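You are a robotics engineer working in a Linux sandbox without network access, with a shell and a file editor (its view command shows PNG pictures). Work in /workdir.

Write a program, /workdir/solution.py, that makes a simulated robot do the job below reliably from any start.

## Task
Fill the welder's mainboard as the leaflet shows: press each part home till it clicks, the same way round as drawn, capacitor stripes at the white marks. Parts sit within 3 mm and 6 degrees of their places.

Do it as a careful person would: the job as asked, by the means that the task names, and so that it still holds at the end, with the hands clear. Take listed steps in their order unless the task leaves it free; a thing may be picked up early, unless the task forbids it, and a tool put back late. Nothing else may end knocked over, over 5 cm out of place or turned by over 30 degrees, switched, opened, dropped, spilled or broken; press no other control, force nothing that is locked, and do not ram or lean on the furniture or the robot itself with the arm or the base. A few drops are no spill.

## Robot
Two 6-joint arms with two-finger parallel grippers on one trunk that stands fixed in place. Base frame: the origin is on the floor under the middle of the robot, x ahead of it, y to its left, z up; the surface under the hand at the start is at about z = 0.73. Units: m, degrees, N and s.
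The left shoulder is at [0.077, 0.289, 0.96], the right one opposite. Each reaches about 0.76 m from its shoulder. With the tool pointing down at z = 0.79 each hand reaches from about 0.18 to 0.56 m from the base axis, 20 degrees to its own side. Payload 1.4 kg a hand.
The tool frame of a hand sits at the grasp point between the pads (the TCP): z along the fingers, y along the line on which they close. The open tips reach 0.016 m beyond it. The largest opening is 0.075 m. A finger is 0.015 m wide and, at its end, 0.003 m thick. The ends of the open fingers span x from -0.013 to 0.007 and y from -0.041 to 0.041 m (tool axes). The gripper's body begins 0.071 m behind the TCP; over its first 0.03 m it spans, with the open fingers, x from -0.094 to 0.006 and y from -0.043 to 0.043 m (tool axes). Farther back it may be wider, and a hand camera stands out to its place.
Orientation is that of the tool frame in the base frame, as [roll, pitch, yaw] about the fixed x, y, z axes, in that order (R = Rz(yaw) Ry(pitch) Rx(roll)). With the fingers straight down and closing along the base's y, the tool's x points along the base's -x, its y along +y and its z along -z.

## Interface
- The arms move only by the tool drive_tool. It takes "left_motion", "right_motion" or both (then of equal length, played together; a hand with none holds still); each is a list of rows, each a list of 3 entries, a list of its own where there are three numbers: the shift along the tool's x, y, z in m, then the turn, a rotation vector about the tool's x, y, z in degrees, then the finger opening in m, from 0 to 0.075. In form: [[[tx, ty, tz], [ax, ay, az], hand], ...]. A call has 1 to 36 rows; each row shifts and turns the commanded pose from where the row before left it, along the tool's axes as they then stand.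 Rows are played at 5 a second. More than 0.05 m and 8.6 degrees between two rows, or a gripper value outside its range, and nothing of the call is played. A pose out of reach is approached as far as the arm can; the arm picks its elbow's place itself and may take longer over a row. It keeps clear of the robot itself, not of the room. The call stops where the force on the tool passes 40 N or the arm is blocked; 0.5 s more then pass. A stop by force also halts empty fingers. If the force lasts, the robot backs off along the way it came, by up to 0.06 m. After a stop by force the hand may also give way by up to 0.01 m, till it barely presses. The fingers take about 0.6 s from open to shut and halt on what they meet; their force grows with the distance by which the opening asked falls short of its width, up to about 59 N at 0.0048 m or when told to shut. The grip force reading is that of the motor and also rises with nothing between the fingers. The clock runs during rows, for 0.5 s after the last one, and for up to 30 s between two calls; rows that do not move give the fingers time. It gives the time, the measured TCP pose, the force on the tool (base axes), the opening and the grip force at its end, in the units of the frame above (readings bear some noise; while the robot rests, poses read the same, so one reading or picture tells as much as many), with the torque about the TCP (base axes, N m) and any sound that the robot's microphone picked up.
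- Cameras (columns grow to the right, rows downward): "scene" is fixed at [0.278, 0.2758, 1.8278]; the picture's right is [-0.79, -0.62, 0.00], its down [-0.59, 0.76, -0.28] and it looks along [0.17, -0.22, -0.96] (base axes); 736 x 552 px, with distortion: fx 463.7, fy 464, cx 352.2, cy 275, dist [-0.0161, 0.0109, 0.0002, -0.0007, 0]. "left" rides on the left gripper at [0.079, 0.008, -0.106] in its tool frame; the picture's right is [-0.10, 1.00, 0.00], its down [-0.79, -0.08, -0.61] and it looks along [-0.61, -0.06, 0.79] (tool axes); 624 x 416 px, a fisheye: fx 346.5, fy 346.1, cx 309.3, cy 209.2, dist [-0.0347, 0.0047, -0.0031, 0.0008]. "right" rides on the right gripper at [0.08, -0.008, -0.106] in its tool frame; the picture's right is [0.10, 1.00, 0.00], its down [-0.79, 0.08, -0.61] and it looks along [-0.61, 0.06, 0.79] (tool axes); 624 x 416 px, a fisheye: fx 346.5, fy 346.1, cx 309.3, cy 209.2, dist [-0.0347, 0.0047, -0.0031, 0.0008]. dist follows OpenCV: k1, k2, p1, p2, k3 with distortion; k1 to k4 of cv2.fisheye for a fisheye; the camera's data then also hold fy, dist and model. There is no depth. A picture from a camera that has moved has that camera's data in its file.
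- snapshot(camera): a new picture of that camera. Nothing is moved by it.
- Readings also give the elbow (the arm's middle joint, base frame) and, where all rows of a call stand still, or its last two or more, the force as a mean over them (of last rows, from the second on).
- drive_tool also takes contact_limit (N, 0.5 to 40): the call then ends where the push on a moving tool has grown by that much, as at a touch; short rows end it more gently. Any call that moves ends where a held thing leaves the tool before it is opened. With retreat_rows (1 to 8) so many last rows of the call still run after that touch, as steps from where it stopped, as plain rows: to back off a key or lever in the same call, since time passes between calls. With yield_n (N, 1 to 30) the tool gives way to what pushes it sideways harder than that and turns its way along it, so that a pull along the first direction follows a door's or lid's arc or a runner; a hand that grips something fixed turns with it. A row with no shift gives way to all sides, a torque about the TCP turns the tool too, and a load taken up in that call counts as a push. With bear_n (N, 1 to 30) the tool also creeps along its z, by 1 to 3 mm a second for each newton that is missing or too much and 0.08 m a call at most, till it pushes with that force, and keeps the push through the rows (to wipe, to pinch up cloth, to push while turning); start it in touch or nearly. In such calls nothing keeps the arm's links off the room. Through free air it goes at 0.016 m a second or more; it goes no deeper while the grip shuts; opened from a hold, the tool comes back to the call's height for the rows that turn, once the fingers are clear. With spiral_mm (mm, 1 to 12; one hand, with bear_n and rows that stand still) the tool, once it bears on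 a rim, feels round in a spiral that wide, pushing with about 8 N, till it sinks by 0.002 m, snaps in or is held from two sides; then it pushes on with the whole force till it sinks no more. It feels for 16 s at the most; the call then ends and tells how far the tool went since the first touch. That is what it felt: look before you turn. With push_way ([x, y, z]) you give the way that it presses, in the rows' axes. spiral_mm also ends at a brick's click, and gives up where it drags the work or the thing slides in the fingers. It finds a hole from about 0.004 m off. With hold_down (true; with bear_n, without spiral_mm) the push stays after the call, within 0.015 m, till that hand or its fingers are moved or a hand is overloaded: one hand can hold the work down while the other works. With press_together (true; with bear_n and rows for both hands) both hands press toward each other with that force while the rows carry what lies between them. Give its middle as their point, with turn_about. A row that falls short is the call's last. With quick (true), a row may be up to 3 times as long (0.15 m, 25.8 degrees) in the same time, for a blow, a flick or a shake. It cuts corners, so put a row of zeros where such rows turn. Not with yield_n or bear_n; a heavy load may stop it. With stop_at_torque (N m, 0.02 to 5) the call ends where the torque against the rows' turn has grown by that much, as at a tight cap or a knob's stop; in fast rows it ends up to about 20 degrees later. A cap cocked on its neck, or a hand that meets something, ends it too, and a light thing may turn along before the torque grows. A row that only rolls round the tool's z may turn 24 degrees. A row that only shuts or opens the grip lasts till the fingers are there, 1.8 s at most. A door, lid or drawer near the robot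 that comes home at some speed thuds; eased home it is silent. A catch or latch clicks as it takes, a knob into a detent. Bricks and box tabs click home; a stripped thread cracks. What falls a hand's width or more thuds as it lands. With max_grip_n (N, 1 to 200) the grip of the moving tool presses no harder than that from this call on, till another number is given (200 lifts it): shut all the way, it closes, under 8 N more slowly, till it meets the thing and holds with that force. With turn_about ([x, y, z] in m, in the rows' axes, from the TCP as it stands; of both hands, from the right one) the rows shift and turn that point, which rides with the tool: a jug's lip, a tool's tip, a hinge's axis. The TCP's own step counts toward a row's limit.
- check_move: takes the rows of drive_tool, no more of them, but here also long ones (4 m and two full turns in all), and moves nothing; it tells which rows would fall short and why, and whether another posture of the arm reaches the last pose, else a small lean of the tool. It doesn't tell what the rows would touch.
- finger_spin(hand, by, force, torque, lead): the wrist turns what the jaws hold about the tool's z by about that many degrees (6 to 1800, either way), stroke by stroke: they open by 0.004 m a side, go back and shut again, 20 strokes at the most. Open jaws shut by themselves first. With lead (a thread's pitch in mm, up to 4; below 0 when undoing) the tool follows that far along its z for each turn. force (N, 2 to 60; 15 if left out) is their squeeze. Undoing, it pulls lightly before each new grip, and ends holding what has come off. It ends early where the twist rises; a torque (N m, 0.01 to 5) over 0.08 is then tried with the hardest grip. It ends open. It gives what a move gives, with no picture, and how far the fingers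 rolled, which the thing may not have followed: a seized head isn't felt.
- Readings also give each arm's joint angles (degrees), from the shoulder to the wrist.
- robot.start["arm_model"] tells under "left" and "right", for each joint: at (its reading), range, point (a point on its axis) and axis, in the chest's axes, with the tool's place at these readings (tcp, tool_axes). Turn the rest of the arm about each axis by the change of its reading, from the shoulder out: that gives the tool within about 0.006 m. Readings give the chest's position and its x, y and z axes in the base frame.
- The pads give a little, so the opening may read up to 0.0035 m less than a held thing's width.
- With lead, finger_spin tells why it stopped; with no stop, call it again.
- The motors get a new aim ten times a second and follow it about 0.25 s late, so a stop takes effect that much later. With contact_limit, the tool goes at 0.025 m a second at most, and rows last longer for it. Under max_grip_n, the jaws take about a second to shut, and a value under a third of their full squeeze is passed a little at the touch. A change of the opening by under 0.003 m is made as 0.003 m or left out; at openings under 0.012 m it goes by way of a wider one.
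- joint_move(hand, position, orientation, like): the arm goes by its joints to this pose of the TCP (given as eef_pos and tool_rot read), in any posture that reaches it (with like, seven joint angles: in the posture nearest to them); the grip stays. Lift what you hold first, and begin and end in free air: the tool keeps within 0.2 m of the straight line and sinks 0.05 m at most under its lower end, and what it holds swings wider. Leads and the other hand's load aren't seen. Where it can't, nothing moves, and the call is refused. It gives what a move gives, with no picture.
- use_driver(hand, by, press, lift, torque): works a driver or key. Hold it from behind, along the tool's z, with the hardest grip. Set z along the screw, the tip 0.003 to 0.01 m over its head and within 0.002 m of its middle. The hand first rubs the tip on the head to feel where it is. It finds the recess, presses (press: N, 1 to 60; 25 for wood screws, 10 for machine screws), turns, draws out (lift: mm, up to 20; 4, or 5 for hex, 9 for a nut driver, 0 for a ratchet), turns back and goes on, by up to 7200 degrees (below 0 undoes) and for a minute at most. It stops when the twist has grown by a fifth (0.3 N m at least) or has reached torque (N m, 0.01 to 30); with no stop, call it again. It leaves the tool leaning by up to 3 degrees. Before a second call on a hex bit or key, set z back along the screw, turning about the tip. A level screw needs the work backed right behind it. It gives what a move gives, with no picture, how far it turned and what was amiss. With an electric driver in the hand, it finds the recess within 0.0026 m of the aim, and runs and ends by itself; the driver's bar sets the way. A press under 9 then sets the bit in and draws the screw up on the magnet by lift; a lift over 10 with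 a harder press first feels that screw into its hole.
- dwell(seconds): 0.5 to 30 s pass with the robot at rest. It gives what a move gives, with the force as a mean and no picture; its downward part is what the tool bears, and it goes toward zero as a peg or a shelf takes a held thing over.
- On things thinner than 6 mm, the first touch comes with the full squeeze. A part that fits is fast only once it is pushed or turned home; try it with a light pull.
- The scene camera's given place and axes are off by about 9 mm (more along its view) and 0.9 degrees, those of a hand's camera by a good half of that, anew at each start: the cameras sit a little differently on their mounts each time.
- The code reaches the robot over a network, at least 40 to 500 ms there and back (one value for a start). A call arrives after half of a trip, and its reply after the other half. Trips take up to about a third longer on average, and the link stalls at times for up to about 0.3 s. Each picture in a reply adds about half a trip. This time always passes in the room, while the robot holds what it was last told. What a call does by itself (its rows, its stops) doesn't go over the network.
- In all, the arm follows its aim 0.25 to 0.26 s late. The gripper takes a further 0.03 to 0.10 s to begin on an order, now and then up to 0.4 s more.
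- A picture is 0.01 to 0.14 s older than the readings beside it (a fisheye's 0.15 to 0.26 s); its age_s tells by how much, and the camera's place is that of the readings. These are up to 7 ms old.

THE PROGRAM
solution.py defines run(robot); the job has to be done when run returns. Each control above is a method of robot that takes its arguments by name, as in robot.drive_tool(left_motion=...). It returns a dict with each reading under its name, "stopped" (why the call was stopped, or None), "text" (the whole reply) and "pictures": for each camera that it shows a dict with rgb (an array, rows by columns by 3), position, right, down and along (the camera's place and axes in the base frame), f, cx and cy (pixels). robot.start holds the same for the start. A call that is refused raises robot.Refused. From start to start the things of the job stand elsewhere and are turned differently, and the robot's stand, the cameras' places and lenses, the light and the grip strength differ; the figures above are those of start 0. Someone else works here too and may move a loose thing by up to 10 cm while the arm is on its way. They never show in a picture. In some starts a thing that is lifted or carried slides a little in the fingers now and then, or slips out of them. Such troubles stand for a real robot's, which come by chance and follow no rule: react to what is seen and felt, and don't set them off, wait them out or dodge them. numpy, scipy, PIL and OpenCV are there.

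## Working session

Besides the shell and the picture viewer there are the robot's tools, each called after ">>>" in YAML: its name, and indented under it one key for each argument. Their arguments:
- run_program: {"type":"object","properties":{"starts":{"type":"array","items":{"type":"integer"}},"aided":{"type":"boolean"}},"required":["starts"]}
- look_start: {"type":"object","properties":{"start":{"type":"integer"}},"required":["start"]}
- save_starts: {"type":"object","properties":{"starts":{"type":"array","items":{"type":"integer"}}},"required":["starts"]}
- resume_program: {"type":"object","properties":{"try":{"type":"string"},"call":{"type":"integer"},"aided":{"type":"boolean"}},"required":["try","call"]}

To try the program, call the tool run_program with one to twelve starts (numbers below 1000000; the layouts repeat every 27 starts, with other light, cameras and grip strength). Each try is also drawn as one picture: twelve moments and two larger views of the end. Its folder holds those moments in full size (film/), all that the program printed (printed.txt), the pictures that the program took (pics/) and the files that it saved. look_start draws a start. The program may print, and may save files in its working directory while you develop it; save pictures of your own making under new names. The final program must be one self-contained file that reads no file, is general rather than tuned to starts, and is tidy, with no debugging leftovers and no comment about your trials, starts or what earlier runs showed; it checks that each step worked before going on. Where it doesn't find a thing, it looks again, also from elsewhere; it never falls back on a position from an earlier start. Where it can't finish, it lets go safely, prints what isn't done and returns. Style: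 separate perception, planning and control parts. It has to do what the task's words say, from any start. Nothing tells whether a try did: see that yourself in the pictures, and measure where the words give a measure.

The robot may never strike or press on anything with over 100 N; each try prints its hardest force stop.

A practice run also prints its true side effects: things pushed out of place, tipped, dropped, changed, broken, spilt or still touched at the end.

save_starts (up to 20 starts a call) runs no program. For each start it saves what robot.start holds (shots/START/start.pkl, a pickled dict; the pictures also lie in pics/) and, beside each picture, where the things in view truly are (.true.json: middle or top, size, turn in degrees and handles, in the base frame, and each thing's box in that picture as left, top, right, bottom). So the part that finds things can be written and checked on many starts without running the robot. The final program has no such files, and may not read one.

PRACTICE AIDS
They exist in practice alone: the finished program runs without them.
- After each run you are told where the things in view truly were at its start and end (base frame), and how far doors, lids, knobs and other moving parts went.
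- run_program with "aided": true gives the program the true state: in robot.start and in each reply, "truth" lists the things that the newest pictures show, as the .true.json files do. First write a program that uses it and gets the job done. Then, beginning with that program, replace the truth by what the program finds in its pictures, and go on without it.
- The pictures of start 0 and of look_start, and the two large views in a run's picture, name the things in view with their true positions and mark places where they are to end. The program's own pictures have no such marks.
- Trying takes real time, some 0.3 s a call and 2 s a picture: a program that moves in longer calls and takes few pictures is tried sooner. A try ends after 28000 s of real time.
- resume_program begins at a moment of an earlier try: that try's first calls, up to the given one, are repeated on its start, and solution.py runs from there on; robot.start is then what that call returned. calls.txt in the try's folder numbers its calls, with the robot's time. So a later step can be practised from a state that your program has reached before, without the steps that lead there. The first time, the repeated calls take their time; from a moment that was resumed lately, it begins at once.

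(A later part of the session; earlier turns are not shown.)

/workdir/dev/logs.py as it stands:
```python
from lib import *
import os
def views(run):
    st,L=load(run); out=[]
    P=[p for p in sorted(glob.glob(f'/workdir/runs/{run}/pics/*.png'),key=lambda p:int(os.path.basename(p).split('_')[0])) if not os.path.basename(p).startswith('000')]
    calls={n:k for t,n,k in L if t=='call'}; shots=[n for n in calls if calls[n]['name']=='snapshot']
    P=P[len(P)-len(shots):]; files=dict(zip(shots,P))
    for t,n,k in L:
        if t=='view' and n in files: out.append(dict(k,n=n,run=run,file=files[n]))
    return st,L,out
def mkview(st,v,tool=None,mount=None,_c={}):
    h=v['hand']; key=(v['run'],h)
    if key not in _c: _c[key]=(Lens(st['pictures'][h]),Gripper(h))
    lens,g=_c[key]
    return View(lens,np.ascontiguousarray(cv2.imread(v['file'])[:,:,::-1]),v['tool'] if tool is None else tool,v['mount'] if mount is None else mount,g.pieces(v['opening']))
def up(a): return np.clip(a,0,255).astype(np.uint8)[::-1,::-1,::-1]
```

```bash
cd /workdir/dev; cat src/c0_render.py; cat ov.py tr.py tr2.py data.py
```

```text
# -------------------------------------------------------------- Perception

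class Lens:
    """A fisheye lens: points to pixels, and the ray of every pixel."""

    def __init__(self, data):
        self.focal = np.array([data["f"], data["fy"]])
        self.centre = np.array([data["cx"], data["cy"]])
        self.dist = np.array(data["dist"], float)
        self.size = np.array(data["rgb"].shape[1::-1])
        self.rays = {fine: self.grid(fine) for fine in (1, 2)}

    def bend(self, angle):
        return angle * np.polyval(np.r_[self.dist[::-1], 1], angle ** 2)

    def grid(self, fine):
        columns, rows = (((np.arange(n * fine) + 0.5) / fine - 0.5) for n in self.size)
        pixels = np.stack(np.meshgrid(columns, rows), axis=-1)
        return np.ascontiguousarray(np.moveaxis(self.ray(pixels), -1, 0), np.float32)

    def ray(self, pixels):
        flat = (np.asarray(pixels) - self.centre) / self.focal
        radius = np.linalg.norm(flat, axis=-1, keepdims=True) + 1e-9
        angles = np.linspace(0, 1.4, 2000)
        angle = np.interp(radius, self.bend(angles), angles)
        return np.concatenate([flat / radius * np.sin(angle), np.cos(angle)], axis=-1)

    def project(self, points):
        radius = np.hypot(points[..., 0], points[..., 1]) + 1e-9
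        angle = np.minimum(np.arctan2(radius, points[..., 2]), 1.4)
        return self.centre + self.focal * points[..., :2] * (self.bend(angle) / radius)[..., None]

    def flow(self, frame, points):
        """Pixel motion of a body's points for a small step of its pose."""
        seen = apply(frame, points)
        pixels = self.project(seen)
        slope = np.stack([self.project(seen + 1e-5 * axis) - pixels for axis in frame[:3, :3].T], -1) / 1e-5
        return np.concatenate([slope, np.cross(points[:, None], slope)], axis=-1)

    def window(self, points, margin):
        """Left, top, right and bottom of the pixels that hold these points."""
        pixels = self.project(points)
        low = np.clip(np.floor(pixels.min(axis=0)) - margin, 0, self.size)
        high = np.clip(np.ceil(pixels.max(axis=0)) + margin, 0, self.size)
        return np.r_[low, high].astype(int)


class Body:
    """Shapes that move as one, with their pose in the camera's frame."""

    def __init__(self, pieces, frame):
        self.pieces = pieces
        self.frame = frame

    def points(self):
        return np.vstack([apply(self.frame @ place, shape.outline) for shape, place in self.pieces])


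class Rendering:
    """Which patch of which body each ray of a window meets first."""

    def __init__(self, lens, bodies, window, up, fine):
        self.window, self.fine = window, fine
        left, top, right, bottom = window * fine
        self.rays = lens.rays[fine][:, top:bottom, left:right]
        self.nearness = np.zeros(self.rays.shape[1:], np.float32)
        self.patch = np.zeros(self.rays.shape[1:], np.int32)
        self.backdrop = None
        paints, lights, owners = [np.float32([MAT])], [[1.0]], [-1]
        for index, body in enumerate(bodies):
            for shape, place in body.pieces:
                frame = body.frame @ place
                self.draw(lens, shape, frame, len(owners))
                paints.append(shape.colours)
                lights.append(shape.normals(inverse(frame)[:3, 3]) @ frame[:3, :3].T @ up)
                owners += [index] * len(shape.colours)
        self.paints = np.vstack(paints)
        shading = np.stack([np.interp(np.concatenate(lights), (-1, 0, 1), channel) for channel in SHADING], axis=1)
        self.colours = np.float32(self.paints * shading)
        self.owners = np.array(owners)

    def draw(self, lens, shape, frame, first):
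        pixels = (lens.project(apply(frame, shape.outline)) - self.window[:2]) * self.fine
        size = self.patch.shape[::-1]
        lows = np.clip(np.minimum.reduceat(pixels, shape.starts) - 2 * self.fine, 0, size).astype(int)
        highs = np.clip(np.maximum.reduceat(pixels, shape.starts) + 3 * self.fine, 0, size).astype(int)
        eye = inverse(frame)[:3, 3]
        for solid in np.flatnonzero((highs > lows).all(axis=1)):
            planes = shape.planes[solid]
            height = planes[:, :3] @ eye + planes[:, 3]
            front = height > 0
            if not front.any():
                continue
            area = np.s_[lows[solid, 1]:highs[solid, 1], lows[solid, 0]:highs[solid, 0]]
            rays = self.rays[(slice(None),) + area]
            slopes = (planes[:, :3] @ frame[:3, :3].T / -height[:, None]).astype(np.float32)
            flat = rays.reshape(3, -1)
            entries, exits = slopes[front] @ flat, slopes[~front] @ flat
            entry = entries.min(axis=0)
            hit = entry > np.maximum(exits.max(axis=0), self.nearness[area].ravel())
            mask = hit.reshape(rays.shape[1:])
            self.nearness[area][mask] = entry[hit]
            self.patch[area][mask] = first + shape.patches[solid][front][entries[:, hit].argmin(axis=0)]

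    def coarse(self, values):
        return values[::self.fine, ::self.fine]

    def mask(self, index):
        return self.owners[self.coarse(self.patch)] == index

    def paint(self, colours):
        image = np.take(colours, self.patch, axis=0)
        if self.backdrop is not None:
            image += self.backdrop * (self.patch == 0)[..., None]
        if self.fine > 1:
            image = cv2.resize(image, None, fx=1 / self.fine, fy=1 / self.fine, interpolation=cv2.INTER_AREA)
        return blurred(image, LENS_BLUR)

    def match_colours(self, image, slack):
        """Patch colours as this picture shows them, given so many pixels of misfit."""
        patch = self.patch
        inside = np.ones(patch.shape, np.uint8)
        inside[1:] &= patch[1:] == patch[:-1]
        inside[:, 1:] &= patch[:, 1:] == patch[:, :-1]
        depth = self.coarse(cv2.distanceTransform(inside, cv2.DIST_L2, 3)) / self.fine + 0.3
        weight = np.minimum(depth / (1.5 * slack), 1).ravel() ** 3
        labels = self.coarse(patch).ravel()
        area = np.bincount(labels, weight, len(self.colours))[:, None]
        stiffness = 6 * slack ** 2
        colours = self.colours.copy()
        self.match_backdrop(image - colours[0], (weight * (labels == 0)).reshape(depth.shape), slack)
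        for _ in range(2):
            error = (image - self.paint(colours)).reshape(-1, 3)
            total = np.stack([np.bincount(labels, weight * e, len(colours)) for e in error.T], axis=1)
            colours += (total + stiffness * (self.colours - colours)) / (area + stiffness)
        return colours

    def match_backdrop(self, tint, weight, slack):
        """What no body covers is continued from the picture round it."""
        stack = np.dstack([tint * weight[..., None], weight]).astype(np.float32)
        small = cv2.resize(stack, None, fx=0.25, fy=0.25, interpolation=cv2.INTER_AREA)
        small = blurred(small, 0.6 + 0.4 * slack) + 0.01 * blurred(small, 4 + slack)
        self.backdrop = cv2.resize(small[..., :3] / (small[..., 3:] + 1e-5), self.patch.shape[::-1])

    def nearest(self, reach):
        """Per pixel, the nearest body within reach and its distance."""
        key = np.floor(self.coarse(self.nearness) * 1000) * 64 + self.owners[self.coarse(self.patch)] + 1
        key = cv2.dilate(key.astype(np.float32), np.ones((2 * reach + 1,) * 2, np.uint8))
        return key % 64 - 1, 1000 / np.maximum(key // 64, 1)


LENS_BLUR = 0.85
# Red, green and blue light on faces that look down, sideways and up.
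SHADING = ((0.3, 0.54, 1.0), (0.34, 0.58, 1.0), (0.4, 0.63, 1.0))


def blurred(image, sigma):
    return cv2.GaussianBlur(image, (0, 0), sigma, borderType=cv2.BORDER_REPLICATE)


def contrast(image, scale):
    """The picture's structure at one scale, free of slow changes in the light."""
    return blurred(image, scale) - blurred(image, 3 * scale + 1)


def crop(image, window):
    return image[window[1]:window[3], window[0]:window[2]]


class Fit:
    """A body's pose as found in a picture, how certain it is and how well it matches."""

    def __init__(self, frame, information=None, likeness=0.0, support=0):
        self.frame = frame
        self.information = np.zeros((6, 6)) if information is None else information
        self.likeness = likeness
        self.support = support


class Picture:
    """A hand camera's picture, to which bodies are fitted."""

    def __init__(self, lens, rgb, up):
        self.lens, self.up = lens, up
        self.image = rgb.astype(np.float32)

    def compare(self, bodies, index, scale, margin=0):
        """Rendering round one body, with the picture and the model at this scale."""
        window = self.lens.window(bodies[index].points(), int(4 * scale + 6 + margin))
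        size = window[2:] - window[:2]
        if size.min() < 12:
            return None
        view = Rendering(self.lens, bodies, window, self.up, 2 if size.prod() < 40000 and scale < 2 else 1)
        image = crop(self.image, window)
        model = view.paint(view.match_colours(image, scale + margin))
        return view, contrast(image, scale), contrast(model, scale)

    def fit(self, bodies, index, prior, scales, expected=None):
        """Move one body till it matches the picture, from coarse scales to fine ones."""
        expected = bodies[index].frame if expected is None else expected
        for scale in scales:
            result = self.fit_once(bodies, index, expected, prior, scale)
            bodies[index].frame = result.frame
        return result

    def fit_once(self, bodies, index, expected, prior, scale):
        frame = bodies[index].frame
        compared = self.compare(bodies, index, scale)
        if compared is None:
            return Fit(frame)
        view, seen, model = compared
        owner, distance = view.nearest(int(1.5 * scale + 1.5))
        slope = np.stack([cv2.Sobel(model, -1, *order, scale=1 / 8) for order in ((1, 0), (0, 1))], axis=-1)
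        strength = np.einsum("yxcd,yxcd->yx", slope, slope)
        usable = np.zeros(owner.shape, bool)
        stride = max(1, int(scale / 1.4))
        usable[2:-2:stride, 2:-2:stride] = True
        rows, columns = np.nonzero(usable & (owner == index) & (strength > (3.0 / scale) ** 2))
        if len(rows) < 20:
            return Fit(frame)
        thinning = len(rows) // 9000 + 1
        rows, columns = rows[::thinning], columns[::thinning]
        rays = crop(np.moveaxis(self.lens.rays[1], 0, -1), view.window)[rows, columns]
        points = apply(inverse(frame), rays * distance[rows, columns, None])
        slope, strength, wanted = slope[rows, columns], strength[rows, columns], model[rows, columns]
        jacobian = slope @ self.lens.flow(frame, points)
        variance = 2.0 ** 2 + strength * (0.35 * scale) ** 2
        share = thinning * stride ** 2 / (25 * scale)
        for _ in range(8):
            pixels = (self.lens.project(apply(frame, points)) - view.window[:2]).astype(np.float32)
            found = cv2.remap(seen, pixels[:, None], None, cv2.INTER_LINEAR, borderMode=cv2.BORDER_REPLICATE)[:, 0]
            error = found - wanted
            weight = share / (variance + 0.25 * (error ** 2).sum(axis=1))
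            weighted = (jacobian * weight[:, None, None]).reshape(-1, 6)
            information = weighted.T @ jacobian.reshape(-1, 6)
            gradient = weighted.T @ error.ravel() + prior @ step_between(expected, frame)
            frame = frame @ step_pose(-np.linalg.solve(information + prior, gradient))
        even = 1 / variance[:, None]
        likeness = (even * found * wanted).sum() / np.sqrt((even * found ** 2).sum() * (even * wanted ** 2).sum() + 1e-9)
        return Fit(frame, information, likeness, len(rows) * thinning * stride ** 2)

    def slide(self, bodies, index, reach, scale):
        """Shift one body across the view, by up to reach pixels, to its best match."""
        compared = self.compare(bodies, index, scale, reach)
        if compared is None:
            return
        view, seen, model = compared
        owner, distance = view.nearest(int(1.5 * scale + 1.5))
        mine = owner == index
        if mine.sum() < 30:
            return
        seen, model = (image / np.sqrt(np.linalg.norm(image, axis=2, keepdims=True) + 4) for image in (seen, model))
        padded = cv2.copyMakeBorder(seen, *[reach] * 4, cv2.BORDER_CONSTANT)
        score = cv2.matchTemplate(padded, model * mine[..., None], cv2.TM_CCORR)
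        shift = np.array(cv2.minMaxLoc(score)[3]) - reach
        middle = np.argwhere(mine).mean(axis=0)[::-1] + view.window[:2]
        move = (self.lens.ray(middle + shift) - self.lens.ray(middle)) * np.median(distance[mine])
        bodies[index].frame = shifted(bodies[index].frame, move)
from logs import *
def obs(run):
    st,L,V=views(run); byn={v['n']:v for v in V}; out=[]
    for t,n,k in L:
        if t=='observe' and n in byn: out.append(dict(byn[n],**k))
    return st,out
def edges(w,bodies,win,z=3):
    x0,y0,x1,y1=win
    im=cv2.resize(np.clip(w.image[y0:y1,x0:x1],0,255).astype(np.uint8),None,fx=z,fy=z,interpolation=cv2.INTER_CUBIC)
    w.lens.rays.setdefault(z,None)
    if w.lens.rays[z] is None: w.lens.rays[z]=w.lens.grid(z)
    r=Rendering(w.lens,bodies,np.array(win),w.up,z); P=r.patch
    e=np.zeros(P.shape,bool); e[1:]|=P[1:]!=P[:-1]; e[:,1:]|=P[:,1:]!=P[:,:-1]
    o=im.copy(); own=r.owners[P]; o[e]=(0,255,255); o[e&(own==0)]=(255,0,255)
    g=lambda a:(255*(a/255.)**.7).astype(np.uint8)
    return up(g(im)),up(g(o))
def bodies_of(w,o):
    sc=Scene(); sc.filled=[LEAFLET[i] for i in o['filled']]
    return [Body([(KINDS[o['kind']].shape,HERE)],o['part']),Body(sc.board_pieces(),o['board']),w.hand]
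def show(st,o,half=(80,70),z=3):
    w=mkview(st,o); b=bodies_of(w,o); c=w.lens.project(apply(o['part'],[0,0,.012])).astype(int)
    c=np.clip(c,half,w.lens.size-half); return edges(w,b,np.r_[c-half,c+half],z)
if __name__=='__main__':
    ims=[]
    for a in sys.argv[1:]:
        s,n=a.split(':'); st,O=obs(s if '_' in s else f'010_start{s}'); o=min(O,key=lambda o:abs(o['n']-int(n))); print(o['n'],KINDS[o['kind']].name); ims+=show(st,o)
    montage(ims,4)
from ov import *
NM={'bus capacitor':CAPACITOR,'auxiliary transformer':TRANSFORMER,'mains choke':CHOKE,'plug-in relay':RELAY,'diode bridge':BRIDGE,'clip-on heat sink':HEAT_SINK,'gate driver card':CARD,'board fuse':FUSE,'fuse cover':COVER,'snubber capacitor':SNUBBER}
TB=upright((.528,.02,.7605),-90*DEG)
def truths(run):
    st,L=load(run); out={}
    for t,n,k in L:
        if t=='call' and k['name']=='snapshot' and 'truth' in k['reply']: out[n]=k['reply']['truth']
    return out
if __name__=='__main__':
  for s in (0,1,3,4):
    run=f'011_start{s}'; st,O=obs(run); T=truths(run)
    if s==0: print(T[O[3]['n']][:2] if isinstance(T[O[3]['n']],list) else T[O[3]['n']])
    print({o['name'] for t in T.values() for o in t})
    R={}
    for o in O:
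        kind=KINDS[o['kind']]; est=TB@inverse(o['board'])@o['part']; c=apply(est,kind.middle); cam=(TB@inverse(o['board']))[:3,3]
        C=[t for t in T[o['n']] if NM.get(t['name']) is kind]
        if not C: continue
        t=min(C,key=lambda t:np.linalg.norm(t['centre']-c)); d=(c-t['centre'])*1e3
        if np.linalg.norm(d)>20: continue
        ray=(c-cam)/np.linalg.norm(c-cam); side=np.cross(UP,ray); side/=np.linalg.norm(side)
        R.setdefault(kind.name,[]).append([d@ray,d@side,d@np.cross(ray,side),yaw_of(est)/DEG-t['yaw'],lean_of(est)/DEG-t['tilt']])
    for k,v in R.items(): print(s,k.ljust(14),len(v),np.median(v,0),np.std(v,0))
from tr import *
from multiprocessing import Pool
def one(run):
    st,O=obs(run); T=truths(run); R={}; seen={}
    for o in O:
        kind=KINDS[o['kind']]; key=(o['kind'],len(o['filled'])); seen[key]=seen.get(key,0)+1
        if seen[key]==1: g0=o['grip']
        if seen[key]>3 or o['opening']<.015: continue
        w=mkview(st,o); b=bodies_of(w,o); ex=pinched(kind,g0)
        prior=carried(spread((3,0.7,3),(1,PITCH,1 if kind is not CAPACITOR else 5)),inverse(pose(apply(ex,kind.pinch)))@ex)
        b[0].frame=w.mount@ex; f=w.fit(b,0,prior,(5,4,2.5,1.5,1,1))
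        est=TB@inverse(o['board'])@f.frame; c=apply(est,kind.middle); cam=(TB@inverse(o['board']))[:3,3]
        C=[t for t in T[o['n']] if NM.get(t['name']) is kind]
        dg=step_between(ex@pose(kind.middle),inverse(w.mount)@f.frame@pose(kind.middle))
        ray=(c-cam)/np.linalg.norm(c-cam); side=np.cross(UP,ray); side/=np.linalg.norm(side)
        extra=[(est[:3,:3]@dg[:3])@ray*1e3,dg[3]/DEG,f.likeness]
        t=min(C,key=lambda t:np.linalg.norm(t['centre']-c)) if C else None
        if t is None or np.linalg.norm(c-t['centre'])>.02: R.setdefault(kind.name,[]).append([0]*5+extra); continue
        d=(c-t['centre'])*1e3
        R.setdefault(kind.name,[]).append([d@ray,d@side,d@np.cross(ray,side),yaw_of(est)/DEG-t['yaw'],lean_of(est)/DEG-t['tilt']]+extra)
    return '\n'.join(f"{run[-1]} {k.ljust(18)} {len(v)} {np.median(v,0)} {np.std(v,0)[:5]}" for k,v in R.items())
PITCH=float(sys.argv[1])
with Pool(2) as p: print('\n'.join(p.map(one,[f'011_start{s}' for s in (0,1,3,4)])))
import pickle,numpy as np,cv2
def load(run):
    return pickle.load(open(f'/workdir/runs/{run}/log.pkl','rb'))
def bgr(p): return np.ascontiguousarray(p['rgb'][:,:,::-1])
def montage(ims,n,f='/tmp/a.png'):
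    h=max(i.shape[0] for i in ims);w=max(i.shape[1] for i in ims)
    ims=[cv2.copyMakeBorder(i,0,h-i.shape[0],0,w-i.shape[1],0) for i in ims]
    while len(ims)%n: ims.append(np.zeros_like(ims[0]))
    cv2.imwrite(f,np.vstack([np.hstack(ims[i:i+n]) for i in range(0,len(ims),n)]))
def plot(series,W=300,H=260,title='',dots=True,xl=None,yl=None):
    im=np.full((H,W,3),255,np.uint8); X=np.concatenate([s[0] for s in series]); Y=np.concatenate([s[1] for s in series])
    x0,x1=xl or (X.min(),X.max()); y0,y1=yl or (Y.min(),Y.max()); cols=[(200,0,0),(0,0,220),(0,150,0),(200,0,200),(0,150,200),(150,150,0),(0,0,0),(120,120,120)]
    f=lambda x,y:(int(8+(x-x0)/(x1-x0+1e-12)*(W-16)),int(H-8-(y-y0)/(y1-y0+1e-12)*(H-26)))
    cv2.line(im,f(x0,0),f(x1,0),(200,200,200)); cv2.line(im,f(0,y0),f(0,y1),(200,200,200))
    for k,(x,y) in enumerate(series):
        P=np.array([f(*p) for p in zip(x,y)]); cv2.polylines(im,[P],False,cols[k%8],1,cv2.LINE_AA)
        if dots:
            for p in P: cv2.circle(im,tuple(int(a) for a in p),1,cols[k%8],-1)
    cv2.putText(im,f'{title} x{x0:.1f}..{x1:.1f} y{y0:.2f}..{y1:.2f}',(2,11),0,.38,(0,0,0)); cv2.rectangle(im,(0,0),(W-1,H-1),(0,0,0)); return im
```

```bash
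cd /workdir/runs; ls 013_start0 | head; wc -l 013_start*/say.txt; sed -n 1,260p 013_start0/say.txt | cut -c1-150
```

```text
calls.txt
film
film.png
log.pkl
pics
printed.txt
say.txt
solution.py
   584 013_start0/say.txt
   659 013_start1/say.txt
   723 013_start2/say.txt
   736 013_start3/say.txt
  2702 total
  29 missing {}
  29 PLAN F1 left tilt 10 cost 0.0 [0.456 0.321 0.725] 
  31 look True [] [ 2.7  1.4 -1.6 -0.1 -0.4 -1.4] 0.78
  33 down [-0.2  1.3 -1.5  0.1  0.4  0.1] [-1.6  0.1  0.7 -0.1 -0.6 -2.2] 0.74
  36 down [-1.8 -0.1 -0.6 -0.1  0.  -0.1] [ 1.9 -0.8 -2.1 -0.1 -0.5  0.5] 0.69
  41 shut 36.8 [ 0.3 -0.8 -4.5  0.   0.2 -0. ]
  47 hover  [ 2.   4.8 15.5] [ 0.  -0.9  1.4] b0.83 p0.61/0.66 -19.9 
  49 hover  [-0.5  4.7  5.4] [ 0.8  0.2 -0.4] b0.81 p0.58/0.55 -6.9 
  53 aim    [0.5 0.9 7.5] [ 0.  -0.1 -0. ]  
  56 touch  [0.1 0.8 3.4] [-0.   0.3 -0. ] b0.81 p0.58/0.55 5.0 
  57 F7     [0.4 0.5 0.9] [-0.   0.2 -0. ]  
  58 F13    [ 0.2  0.  -3. ] [-0.1  0.2 -0.1]  SNAP
  60 end    [ 0.3  0.5 -0.9] [ 0.1  0.3 -0.4] b0.80 p0.63/0.61 0.7 SNAP
  60 RESULT F1 0
  62 PLAN F2 left tilt 0 cost 1.0 [0.435 0.244 0.725] DETOUR
  64 look True [] [ 0.2  0.5 -2.   0.3 -0.1  1.9] 0.64
  66 down [ 0.4 -1.4  2.3  0.1 -0.1  0.2] [-1.4  1.7 -0.9 -0.1 -0.5  0.8] 0.51
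  68 down [ 1.3 -0.2 -3.1 -0.  -0.4  0.2] [-0.1  0.5 -1.7  0.   0.1  0.1] 0.44
  72 PLAN F2 left tilt 0 cost 1.0 [0.433 0.247 0.72 ] DETOUR
  75 look True [] [ 1.  -1.  -0.2  0.3 -0.5 -0.5] 0.59
  77 down [-1.  -1.   6.1  0.1 -0.  -0.1] [-1.1  0.5  1.4  0.  -0.3  0.4] 0.47
  80 down [ 1.4  0.4 -3.6  0.1 -0.7  0. ] [-0.3 -0.3 -1.2  0.1 -0.   1.1] 0.45
  84 PLAN F2 left tilt 0 cost 1.0 [0.433 0.246 0.72 ] DETOUR
  87 look True [] [ 1.5  0.4 -0.   0.7 -0.1 -2.2] 0.59
  89 down [ 0.9 -0.5  6.2 -0.1 -0.3 -0.2] [-1.4 -0.2  0.1  0.4 -0.1  1.5] 0.43
  91 down [ 0.2 -0.7 -4.6  0.5 -0.6  0.2] [ 0.  -0.1 -0.3  0.2 -0.2 -0.1] 0.41
  95 PLAN F2 left tilt 0 cost 1.0 [0.433 0.246 0.72 ] DETOUR
  98 look True [] [ 1.3 -0.3  1.1  0.6 -0.3 -3. ] 0.6
 100 down [ 3.7 -0.2  7.6  0.2 -0.6  0.1] [-1.4  1.5 -1.6  0.  -0.1  4.5] 0.4
 103 down [ 0.7 -0.9 -5.4  0.9 -0.8 -0.3] [-0.1 -1.  -1.1 -0.2 -0.3 -0.5] 0.43
 107 PLAN F1 F2 left tilt 20 cost 0.0 [0.413 0.471 0.726] 
 110 look True [] [-0.2 -3.5  0.1 -0.8 -1.  -0.2] 0.92
 112 down [ 2.1  1.7  7.5  0.4 -0.7 -0.1] [-0.7 -1.5  0.3 -0.1 -1.4 -0.3] 0.7
 112 PLAN F1 F2 left tilt 20 cost 0.0 [0.412 0.466 0.726] 
 115 look True [] [ 0.8  2.  -0.2  0.1 -0.3  0.3] 0.81
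 117 down [ 0.8  1.2  4.7  0.1 -0.5 -0.1] [-0.7 -0.4  0.5  0.2 -1.2 -0.2] 0.68
 119 down [ 0.6  0.5  2.6  0.  -0.1  0.1] [-0.2 -0.1  0.4  0.3 -1.8  0. ] 0.81
 120 shut 55.2 [ 0.1  0.7  0.3 -0.   0.   0.2]
 126 hover  [ 2.6 -0.6 19.7] [3.5 3.9 0.3] b0.82 p0.88/0.88 2.1 
 128 hover  [4.1 2.  7.2] [ 3.8  3.4 -0.3] b0.82 p0.86/0.86 2.0 
 129 aim    [4.  0.8 7. ] [3.5 3.4 0.1]  
 132 touch  [ 3.2 -1.1  2.8] [2.8 3.3 0.1] b0.81 p0.81/0.81 1.8 
 134 sweep  [ 2.4 -0.9  2.8] [ 2.8  3.5 -0.7] b0.81 p0.84/0.84 1.8 
 136 sweep  [-0.7  0.3  0. ] [ 2.7  3.7 -0.5] b0.81 p0.82/0.82 1.9 
 137 F7     [-0.1 -0.8  1.2] [-0.4 -0.3 -0.1]  
 138 F13    [ 0.4 -1.8 -0.4] [-0.4 -0.1 -0.1]  
 139 F19    [ 0.1 -4.8 -2.5] [-0.8 -0.1 -0.2]  
 140 F25    [ 0.5 -6.3 -4.7] [-0.2 -0.3 -0.1]  SNAP
 142 end    [ 0.2 -0.2 -0.2] [ 1.5 -0.4  0.2] b0.82 p0.85/0.85 2.5 SNAP
 142 RESULT F1 F2 0
 144 PLAN D1 left tilt 20 cost 0.0 [0.455 0.389 0.724] 
 146 look True [] [-0.6 -0.4  0.5  0.   0.5  0.3] 0.92
 148 down [-0.2  0.3 -0.9 -0.3 -0.1 -0.1] [-1.   0.7 -0.2 -0.1  0.4  0.2] 0.92
 150 down [ 0.1  1.  -0.5 -0.  -0.2  0.1] [ 0.8 -0.6  0.6 -0.4  0.1 -0.3] 0.91
 152 shut 32.9 [ 0.1 -1.5  1.  -0.1  0.1 -0.1]
 158 hover  [ 2.2 -3.4 22. ] [-7.1 -3.9  0.5] b0.84 p0.85/0.85 -0.6 
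 160 hover  [ 4.3 -3.4 10.2] [-7.4 -4.8 -0. ] b0.84 p0.87/0.87 -0.9 
 163 aim    [ 2.7 -2.6  7.1] [-7.4 -4.5  0.1]  
 166 touch  [ 2.9 -4.2  2.3] [-7.6 -4.3  0.2] b0.81 p0.86/0.86 -0.8 
 168 sweep  [ 0.4  0.9 -0.3] [-8.  -4.5  0.1] b0.81 p0.84/0.83 -1.4 
 170 sweep  [ 0.3  1.  -0.3] [-8.2 -4.5 -0.3] b0.82 p0.83/0.83 -1.4 
 171 F7     [0.6 1.  1.4] [ 2.1 -0.6  0.2]  
 172 F13    [ 1.  -0.6 -1.9] [-0.2  0.3  0.1]  
 173 F19    [ 1.  -3.3 -5.7] [-0.8 -0.4 -0. ]  
 174 F25    [ 0.2 -4.8 -6.6] [-0.1 -0.1 -0. ]  
 175 !! stopped in row 3 (left hand): the arm was blocked (hand on something outside); the commanded pose is now the measured one []
 177 end    [-0.   1.1  0.5] [ 0.7 -0.2  0.4] b0.81 p0.85/0.86 -2.1 
 185 hover  [ 4.4 -3.9 19.4] [-8.3 -5.8 -0.1] b0.83 p0.86/0.86 -1.3 
 187 hover  [ 5.4 -4.5 10.3] [-9.2 -5.6  0.2] b0.84 p0.86/0.85 -1.5 
 187 aim    [ 5.4 -4.5 10.3] [-9.2 -5.6  0.2]  
 190 touch  [ 5.4 -4.4  1.8] [-9.5 -5.9 -0.2] b0.82 p0.86/0.86 -1.5 
 192 sweep  [2.8 1.5 1.4] [-9.7 -6.2 -0.3] b0.83 p0.85/0.85 -1.8 
 194 sweep  [ 0.5  1.2 -0.6] [-10.3  -6.2  -0.6] b0.81 p0.84/0.84 -2.0 
 195 F7     [0.5 0.8 2.3] [ 3.2 -1.3  0.4]  
 196 F13    [ 0.9 -1.4 -1.3] [-0.1  0.2 -0.1]  
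 197 F19    [ 1.  -3.5 -5.7] [-0.7 -0.4 -0.3]  
 198 F25    [ 0.8 -4.9 -6.6] [-0.7 -0.3 -0.3]  SNAP
 200 end    [0.2 1.3 0.1] [ 0.  -0.3 -0. ] b0.81 p0.84/0.85 -2.7 
 205 hover  [ 0.6  1.9 13.9] [-12.4  -6.2   0. ] b0.82 p0.86/0.85 -4.2 
 207 hover  [ 3.1 -1.1  5.7] [-10.1  -5.6  -0.2] b0.83 p0.86/0.85 -0.8 
 212 aim    [ 1.8  0.5 10.2] [-9.3 -5.1  0.1]  
 215 touch  [ 0.2 -1.6  0.7] [-9.9 -4.7  0.1] b0.82 p0.84/0.84 -0.5 
 217 sweep  [ 0.2 -1.5  0.7] [-10.1  -5.   -0.1] b0.83 p0.83/0.83 -0.5 
 219 sweep  [ 0.2  1.1 -0.2] [-10.1  -5.1  -0.2] b0.83 p0.82/0.82 -1.2 
 220 F7     [0.4 0.6 2. ] [ 3.1 -1.5  0.6]  
 221 F13    [ 0.8 -2.3 -1.8] [-0.3  0.1  0. ]  
 222 F19    [ 1.  -3.8 -5.5] [-0.4 -0.1 -0.1]  
 223 F25    [ 0.  -5.4 -7.8] [-0.3  0.1 -0. ]  
 224 !! stopped in row 3 (left hand): the arm was blocked (hand on something outside); the commanded pose is now the measured one []
 226 end    [0.1 1.1 0.6] [ 1.  -0.2 -0. ] b0.80 p0.86/0.86 -1.4 
 234 hover  [ 3.2 -1.9 23.5] [-9.7 -6.5  0. ] b0.84 p0.83/0.83 -0.7 
 236 hover  [ 4.9 -2.8 10. ] [-10.6  -6.8  -0.1] b0.84 p0.87/0.87 -0.9 
 236 aim    [ 4.9 -2.8 10. ] [-10.6  -6.8  -0.1]  
 239 touch  [ 3.4 -5.8  1.4] [-11.3  -6.6  -0.1] b0.82 p0.87/0.87 -1.1 
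 241 sweep  [ 0.6  0.3 -0.6] [-11.1  -7.2  -0.4] b0.82 p0.83/0.84 -1.4 
 243 sweep  [ 0.6  1.  -0.7] [-11.2  -7.2  -0.4] b0.82 p0.83/0.83 -1.3 
 244 F7     [0.6 0.7 2.3] [ 3.1 -1.7  0.6]  
 245 F13    [ 1.1 -1.9 -1.7] [-0.3 -0.   0. ]  
 246 F19    [ 0.4 -3.1 -5.8] [-0.5 -0.2  0. ]  
 247 F25    [ 0.2 -4.7 -7.1] [-0.6 -0.2 -0.1]  SNAP
 249 end    [0.1 1.2 0.3] [ 0.1  0.1 -0. ] b0.81 p0.85/0.85 -2.2 
 252 RESULT D1 put back
 259 PLAN D1 left tilt 20 cost 0.0 [0.479 0.319 0.724] 
 261 look True [] [-0.4  0.4 -0.3  0.2  0.3  0.5] 0.94
 263 down [-0.7  0.1 -0.6 -0.1  0.3 -0.1] [-0.4 -0.4 -0.1  0.4  0.5 -0. ] 0.93
 265 down [-0.7  0.1 -1.3  0.   0.3 -0.1] [ 0.3 -0.4 -0.1  0.4  0.  -0.1] 0.93
 268 shut 32.9 [-1.2  1.2  0.4  0.1  0.4  0.2]
 274 hover  [ 4.2 -4.  21.5] [-6.7 -3.6  0.5] b0.84 p0.83/0.83 -0.5 
 276 hover  [ 3.9 -2.6 12.1] [-7.4 -4.9 -0.3] b0.83 p0.88/0.88 -0.7 
 278 aim    [ 4.1 -2.5  9.4] [-7.1 -4.6 -0.2]  
 281 touch  [ 1.1 -6.5  2.4] [-8.1 -4.3  0. ] b0.80 p0.86/0.86 -1.0 
 283 sweep  [ 0.  -5.   2.2] [-8.2 -4.5 -0.2] b0.82 p0.87/0.87 -0.8 
 285 sweep  [ 0.2  0.8 -0.2] [-7.8 -4.9 -0.4] b0.81 p0.82/0.83 -1.4 
 286 F7     [0.1 1.  1.7] [ 1.8 -0.6  0.1]  
 287 F13    [ 0.8 -1.1 -1.7] [-0.2  0.2 -0.1]  
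 288 F19    [ 0.5 -3.3 -5.2] [-0.6  0.1 -0.1]  SNAP
 290 end    [0.  1.  0.3] [-0.1  0.3  0.2] b0.81 p0.85/0.85 -1.8 SNAP
 290 RESULT D1 0
 292 PLAN K2 left tilt 20 cost 0.0 [0.361 0.285 0.724] 
 294 look True [] [-1.   1.3  0.7 -0.3  0.6  1. ] 0.88
 296 down [-0.2  0.3  0.7 -0.  -0.3  0. ] [-0.3  0.1  0.7 -0.2  0.6 -0.2] 0.81
 298 down [ 1.9  0.5  0.5  0.   0.  -0.1] [-0.6 -0.1  0.5  0.3  0.3  0.9] 0.78
 300 shut 29.0 [-0.1 -0.2  0.6 -0.2  0.3 -0.1]
 306 hover  [ 1.3 -3.4 22.9] [-8.2 -4.6  0.3] b0.81 p0.90/0.93 -4.9 
 308 hover  [ 3.3 -1.1  9.1] [-9.4 -5.3  0.1] b0.78 p0.93/0.93 -1.6 
 312 aim    [ 3.  -3.   6.5] [-8.1 -5.1  0.1]  
 315 touch  [ 4.3 -3.   5. ] [-8.1 -4.9  0.3] b0.77 p0.88/0.88 -2.0 
 317 sweep  [ 2.3 -1.9  4.8] [-8.5 -5.   0.7] b0.77 p0.89/0.89 -1.8 
 319 sweep  [-0.2 -2.2  2.6] [-8.8 -4.7  0.2] b0.77 p0.90/0.89 -1.8 
 320 F7     [ 0.3 -2.6  4.7] [ 1.  -0.3  0.3]  
 321 F13    [ 1.1 -5.   0.9] [-0.3  0.1 -0.2]  
 322 F19    [ 0.2 -8.3 -3.3] [-0.8  0.2 -0.3]  SNAP
 324 end    [-0.3 -2.3  2.5] [ 0.4 -0.1  0.4] b0.81 p0.87/0.88 -2.1 SNAP
 324 RESULT K2 0
 326 PLAN K1 left tilt 35 cost 1.7 [0.392 0.207 0.725] 
 328 look True [] [ 0.9  0.2  0.8 -2.1 -0.  -2.1] 0.91
 330 down [-0.6 -0.6 -0.3  0.  -0.1 -0.2] [-0.8  0.   1.1 -0.4  0.3 -0. ] 0.88
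 332 down [ 0.5  0.5 -0.1  0.1 -0.3  0. ] [-1.2  0.   0.2 -0.6  1.4 -1.9] 0.82
 334 shut 29.0 [-0.4  0.6  0.3 -0.5 -0.1 -0.5]
 340 hover  [ 1.4 -3.7 21.4] [-9.9 -4.4  0.7] b0.76 p0.89/0.89 -1.7 
 342 hover  [ 2.8 -3.8  6.5] [-8.1 -5.  -0. ] b0.77 p0.85/0.85 -1.3 
 342 aim    [ 2.8 -3.8  6.5] [-8.1 -5.  -0. ]  
 345 touch  [ 2.7 -5.3  2.3] [-8.8 -5.5  0.1] b0.75 p0.73/0.67 -1.6 
 347 sweep  [ 0.4  1.1 -0.3] [-8.2 -5.2  0.2] b0.73 p0.79/0.81 -0.8 
 349 sweep  [ 0.6  1.8 -0.4] [-8.2 -5.1 -0.2] b0.74 p0.79/0.80 -0.6 
 350 F7     [0.6 1.5 0.9] [0.2 0.2 0.2]  
 351 F13    [ 1.5 -0.6 -2.1] [-0.1  0.  -0. ]  
 352 F19    [ 2.1 -5.8 -6.3] [-1.   0.2 -0.3]  
 353 !! stopped in row 3 (left hand): the arm was blocked; the commanded pose is now the measured one []
 355 end    [ 1.7 -1.5 -0.3] [ 2.6  0.1 -0.5] b0.69 p0.54/0.33 -7.4 SNAP
 355 RESULT K1 0
 360 PLAN X1 right tilt 20 cost 0.0 [ 0.538 -0.314  0.726] 
 363 look True [] [ 1.1  1.9 -0.5  0.1  0.  -0.4] 0.91
 365 down [-5.5 -0.7 -4.4  0.1  1.   0.1] [-0.4  0.9 -0.   0.1  1.   0.3] 0.88
 368 down [-3.6  0.3 -3.   0.1  0.6  0.3] [-0.2  0.1 -0.1  0.2  0.9  0.1] 0.88
 370 shut 42.1 [ 0.1  0.2 -0.2 -0.1 -0.5 -0.1]
 376 hover  [ 4.6  3.7 22.2] [-8.9 -4.1 -0.5] b0.79 p0.85/0.86 -3.5 
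 378 hover  [ 3.1  3.7 13.7] [-8.2 -3.1 -0.2] b0.77 p0.86/0.87 -3.4 
 383 aim    [ 2.1 -1.   8.3] [-9.3 -3.3 -0. ]  
 386 touch  [ 1.6 -2.4  5.2] [-10.2  -3.6  -0.3] b0.74 p0.88/0.89 -4.9 
 388 sweep  [ 0.2 -1.   4.1] [-10.5  -4.2  -0.4] b0.74 p0.89/0.90 -5.9 
 390 sweep  [-0.4 -0.9  4.1] [-10.8  -4.4  -0.4] b0.75 p0.88/0.90 -6.0 
 391 F7     [-0.2 -2.7  3.8] [ 1.7  1.8 -0.2]  
 392 F13    [ 0.7 -3.6  1.4] [-0.8 -0.1 -0.2]  
 393 F19    [ 3.2 -5.5 -0.8] [-0.8 -0.3 -0.3]  SNAP
 395 end    [-0.4 -0.1  2.7] [0.5 1.1 0.3] b0.79 p0.73/0.74 -6.1 SNAP
 395 RESULT X1 0
 397 PLAN X2 right tilt 20 cost 0.0 [ 0.44  -0.468  0.726] 
 399 look True [] [-0.4 -0.5  0.7 -0.7  0.5  0.4] 0.96
 401 down [-0.3 -2.5 -1.8 -0.3  0.4 -0.3] [-0.8  0.1  0.4 -0.7  1.5 -0.1] 0.95
 406 down [-0.7 -2.  -1.1 -0.1  0.6 -0.1] [-0.2  0.1  0.4 -1.1  1.3 -0.4] 0.93
 408 shut 22.1 [-0.7 -1.8 -0.3 -0.1  0.4  0.6]
 414 hover  [ 5.7 -0.8 18.2] [-10.1  -6.4  -0.6] b0.80 p0.93/0.94 -5.8 
 416 hover  [ 4.2 -0.1 12.3] [-8.9 -5.8 -0.1] b0.78 p0.92/0.93 -5.6 
 421 aim    [ 2.9 -1.9  8.1] [-9.6 -5.4  0.1]  
 424 touch  [ 2.5 -4.   5.9] [-11.6  -5.8   0.5] b0.77 p0.90/0.92 -4.3 
 426 sweep  [ 0.4 -2.3  3.4] [-12.2  -6.7  -0.4] b0.78 p0.91/0.92 -4.2 
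 428 sweep  [ 0.1 -2.3  3.4] [-12.7  -6.5  -0.2] b0.77 p0.91/0.93 -4.4 
 429 F7     [ 1.3 -3.6  4.1] [ 1.9  0.9 -0.2]  
 430 F13    [ 2.5 -4.4  1.7] [-0.4 -0.4 -0. ]  
 431 F19    [ 3.  -8.9 -1.4] [-1.2 -0.6  0.2]  SNAP
 433 end    [ 0.3 -1.2 -0.1] [0.4 0.  0.1] b0.75 p0.85/0.75 -12.0 SNAP
 433 RESULT X2 0
 435 PLAN C5 right tilt 30 cost 1.1 [ 0.434 -0.223  0.723] 
 437 look True [] [ 1.  -0.1 -0.7  0.4 -0.1 -0.2] 0.9
 439 down [-0.2 -1.8 -0.1 -0.  -0.   0.1] [ 0.   0.1  0.5 -0.6  1.7  0.3] 0.88
 441 down [ 0.9 -0.8  0.2  0.1 -0.2  0.1] [-2.2 -0.9  1.5 -2.1  4.4  0.3] 0.9
 442 shut 39.1 [-1.6 -2.2 -1.3 -0.  -0.   0.2]
 448 hover  [ 0.5 -0.3 24.2] [-9.6  2.8 -2. ] b0.69 p0.81/0.82 0.3 
 450 hover  [-3.1  0.4 15. ] [-10.1   3.9   0.4] b0.66 p0.80/0.80 0.0 
 455 aim    [-3.7 -2.9  3.5] [-11.5   3.5  -0.1]  
 458 touch  [-3.3 -2.   3.2] [-11.3   2.7  -1.1] b0.65 p0.82/0.81 0.1 
 460 sweep  [-3.6 -0.8  2.6] [-12.1   3.2  -0.8] b0.66 p0.82/0.81 7.5 
 462 sweep  [-2.7 -0.7  2.7] [-12.2   3.   -0.5] b0.65 p0.82/0.81 7.9 
 463 F7     [ 0.9 -2.7  1.1] [ 1.5  1.5 -0.9]  
 464 F13    [ 1.2 -4.8 -1.2] [-0.4 -0.5 -0.1]  
 465 F19    [ 5.4 -4.9 -3.8] [-0.7 -0.6 -0.4]  
 466 !! stopped in row 3 (right hand): the arm was blocked; the commanded pose is now the measured one []
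 468 end    [-0.9  0.6  0.8] [0.7 1.9 0.8] b0.56 p0.78/0.78 0.1 
 476 hover  [-4.8 -6.1 25.8] [-11.5   4.1  -1. ] b0.71 p0.84/0.83 3.8 
 478 hover  [-6.2 -6.4 15.2] [-13.5   6.4   1. ] b0.69 p0.84/0.83 -3.0 
 480 aim    [-5.5 -4.5 10.6] [-11.9   5.2   0.1]  
 483 touch  [-4.7 -7.   4.1] [-12.6   3.   -1.9] b0.68 p0.81/0.81 -3.4 
 485 sweep  [-0.5 -1.7  1.1] [-13.1   3.7  -0.5] b0.66 p0.81/0.82 -0.4 
 487 sweep  [-0.1 -1.5  1. ] [-13.    3.7  -0.1] b0.67 p0.82/0.82 -0.3 
 488 F7     [ 0.7 -3.3  2.2] [ 2.3  3.  -0.9]  
 489 F13    [ 1.3 -5.1 -1.7] [-0.1  0.   0.1]  
 490 F19    [ 3.6 -7.4 -5.1] [-0.6 -0.4  0.2]  
 491 !! stopped in row 3 (right hand): the arm was blocked; the commanded pose is now the measured one []
 493 end    [-1.1  0.7  1.2] [2.6 2.2 1. ] b0.56 p0.79/0.73 1.6 
 500 hover  [-3.  -1.5 23.3] [-11.6   3.7  -1.8] b0.70 p0.85/0.84 5.3 
 502 hover  [ 0.5 -3.5  6.8] [-14.    4.6   0.8] b0.68 p0.84/0.82 3.6 
 504 aim    [-4.6 -0.8  8.8] [-12.4   4.9   0. ]  
 507 touch  [-4.5 -1.5  2.3] [-12.5   3.4  -1.6] b0.66 p0.80/0.79 7.6 
 509 sweep  [-3.8 -0.7  1.9] [-13.1   4.6  -0.5] b0.67 p0.81/0.79 7.8 
 511 sweep  [-3.6 -0.8  1.9] [-13.2   4.7  -0.5] b0.66 p0.81/0.80 7.7 
 512 F7     [ 0.9 -2.4  2.6] [ 2.1  2.2 -0.9]  
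 513 F13    [ 1.1 -4.9 -1.7] [-0.5 -0.3  0.2]  
 514 F19    [ 3.4 -6.9 -4.6] [-0.2 -0.3  0.1]  
 515 !! stopped in row 3 (right hand): the arm was blocked; the commanded pose is now the measured one []
 517 end    [-0.9  0.8  0.6] [1.  1.5 0.5] b0.56 p0.79/0.79 -0.1 
 524 hover  [-4.2 -5.6 20.9] [-14.6   5.4  -1.5] b0.70 p0.76/0.76 -5.9 
 526 hover  [-5.  -3.5 12. ] [-14.8   4.4  -0.2] b0.69 p0.80/0.80 1.2 
 527 aim    [-6.5 -3.1 11. ] [-14.7   4.7   0. ]  
 530 touch  [-5.7 -2.   2.2] [-14.8   4.6   0. ] b0.68 p0.80/0.78 7.4 
 532 sweep  [-4.1 -1.2  2.1] [-15.6   5.3   0.7] b0.68 p0.81/0.79 9.5 
 534 sweep  [-3.9 -1.1  1.9] [-15.7   5.4   0.8] b0.67 p0.81/0.80 9.0 
 535 F7     [ 1.9 -4.9  1.4] [ 4.   5.8 -1.5]  
 536 F13    [ 2.2 -5.1 -1.5] [0.1 0.1 0.1]  
 537 F19    [ 1.5 -6.3 -3.4] [-0.3 -0.1  0.4]  
 538 !! stopped in row 3 (right hand): the arm was blocked; the commanded pose is now the measured one []
 540 end    [-0.8  0.8  1. ] [1.  0.5 0.4] b0.57 p0.77/0.77 -0.2 
 545 RESULT C5 put back
 554 PLAN C5 left tilt 20 cost 0.0 [0.361 0.042 0.724] 
 557 look True [('fuse', array([0.44 , 0.248, 0.724]))] [ 3.1 -2.6  1.6 -0.3 -0.3 -0.5] 0.9
 559 down [-6.8  1.2 -3.7  0.2  1.2 -0.6] [-0.7 -0.3  0.2 -0.2 -1.4 -0.4] 0.9
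 565 down [-4.2  1.7 -1.6  0.1  0.3  0.3] [-0.1  0.1  0.3 -0.5 -2.1 -0.6] 0.9
 568 shut 39.1 [-1.6 -0.4 -1.2  0.1 -0.9  0.1]
 574 hover  [ 2.3  0.5 27.5] [-9.9 -3.4  0.2] b0.74 p0.86/0.84 -6.6 
 576 hover  [ 3.6  1.7 16. ] [-10.2  -3.8   0.6] b0.74 p0.86/0.84 -7.2 
 577 aim    [ 3.5 -1.7  8.9] [-11.   -3.3   0.3]  
 580 touch  [ 3.3 -3.1  3.3] [-11.1  -3.3  -0.3] b0.74 p0.88/0.87 -8.6 
 582 sweep  [2.4 0.1 3.8] [-11.2  -3.1  -0.4] b0.73 p0.88/0.88 -7.2 
 584 sweep  [-0.4  0.2  3.3] [-11.6  -2.8  -0.7] b0.74 p0.89/0.88 -7.8 
 585 F7     [-0.7 -0.1  2.6] [ 1.4 -0.5  0.4]  
 586 F13    [-0.3 -1.4  0.4] [-0.8  0.5 -0. ]  
 587 F19    [-1.3 -0.9  0.5] [-0.1  0.   0. ]  
 588 F25    [-3.4 -5.1 -6. ] [-0.8  0.4  0.1]  SNAP
 590 end    [-0.5  0.9  0.6] [1.2 0.2 0.2] b0.70 p0.87/0.86 4.3 SNAP
 590 RESULT C5 0
 592 PLAN C6 right tilt 20 cost 0.2 [ 0.343 -0.224  0.725] 
 595 look True [] [-0.8  1.8 -0.4  0.5 -0.8  0.3] 0.92
 597 down [ 2.8 -0.8  2.3  0.3 -0.3 -0.3] [ 0.6  1.2 -0.5  0.  -0.6  0.6] 0.91
 600 down [ 1.5  0.2  2.2  0.2 -0.3 -0.1] [-0.8  0.5  0.4 -0.  -0.8 -0.1] 0.94
 601 shut 39.1 [ 0.4  1.8 -0.2  0.  -0.3  0.1]
 607 hover  [-1. -2. 29.] [-9.5  2.1 -1.2] b0.75 p0.89/0.89 0.8 
 609 hover  [-2.9 -0.8 11.3] [-9.7  4.2  0.4] b0.75 p0.87/0.88 0.4 
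 611 aim    [-4.4 -1.9 10. ] [-10.1   4.7   0.4]  
 614 touch  [-3.1 -4.6  2.4] [-11.6   4.    0.5] b0.72 p0.86/0.83 -6.6 
 616 sweep  [-0.2 -0.3  1.3] [-11.5   4.5   0.6] b0.70 p0.82/0.81 -6.9 
```

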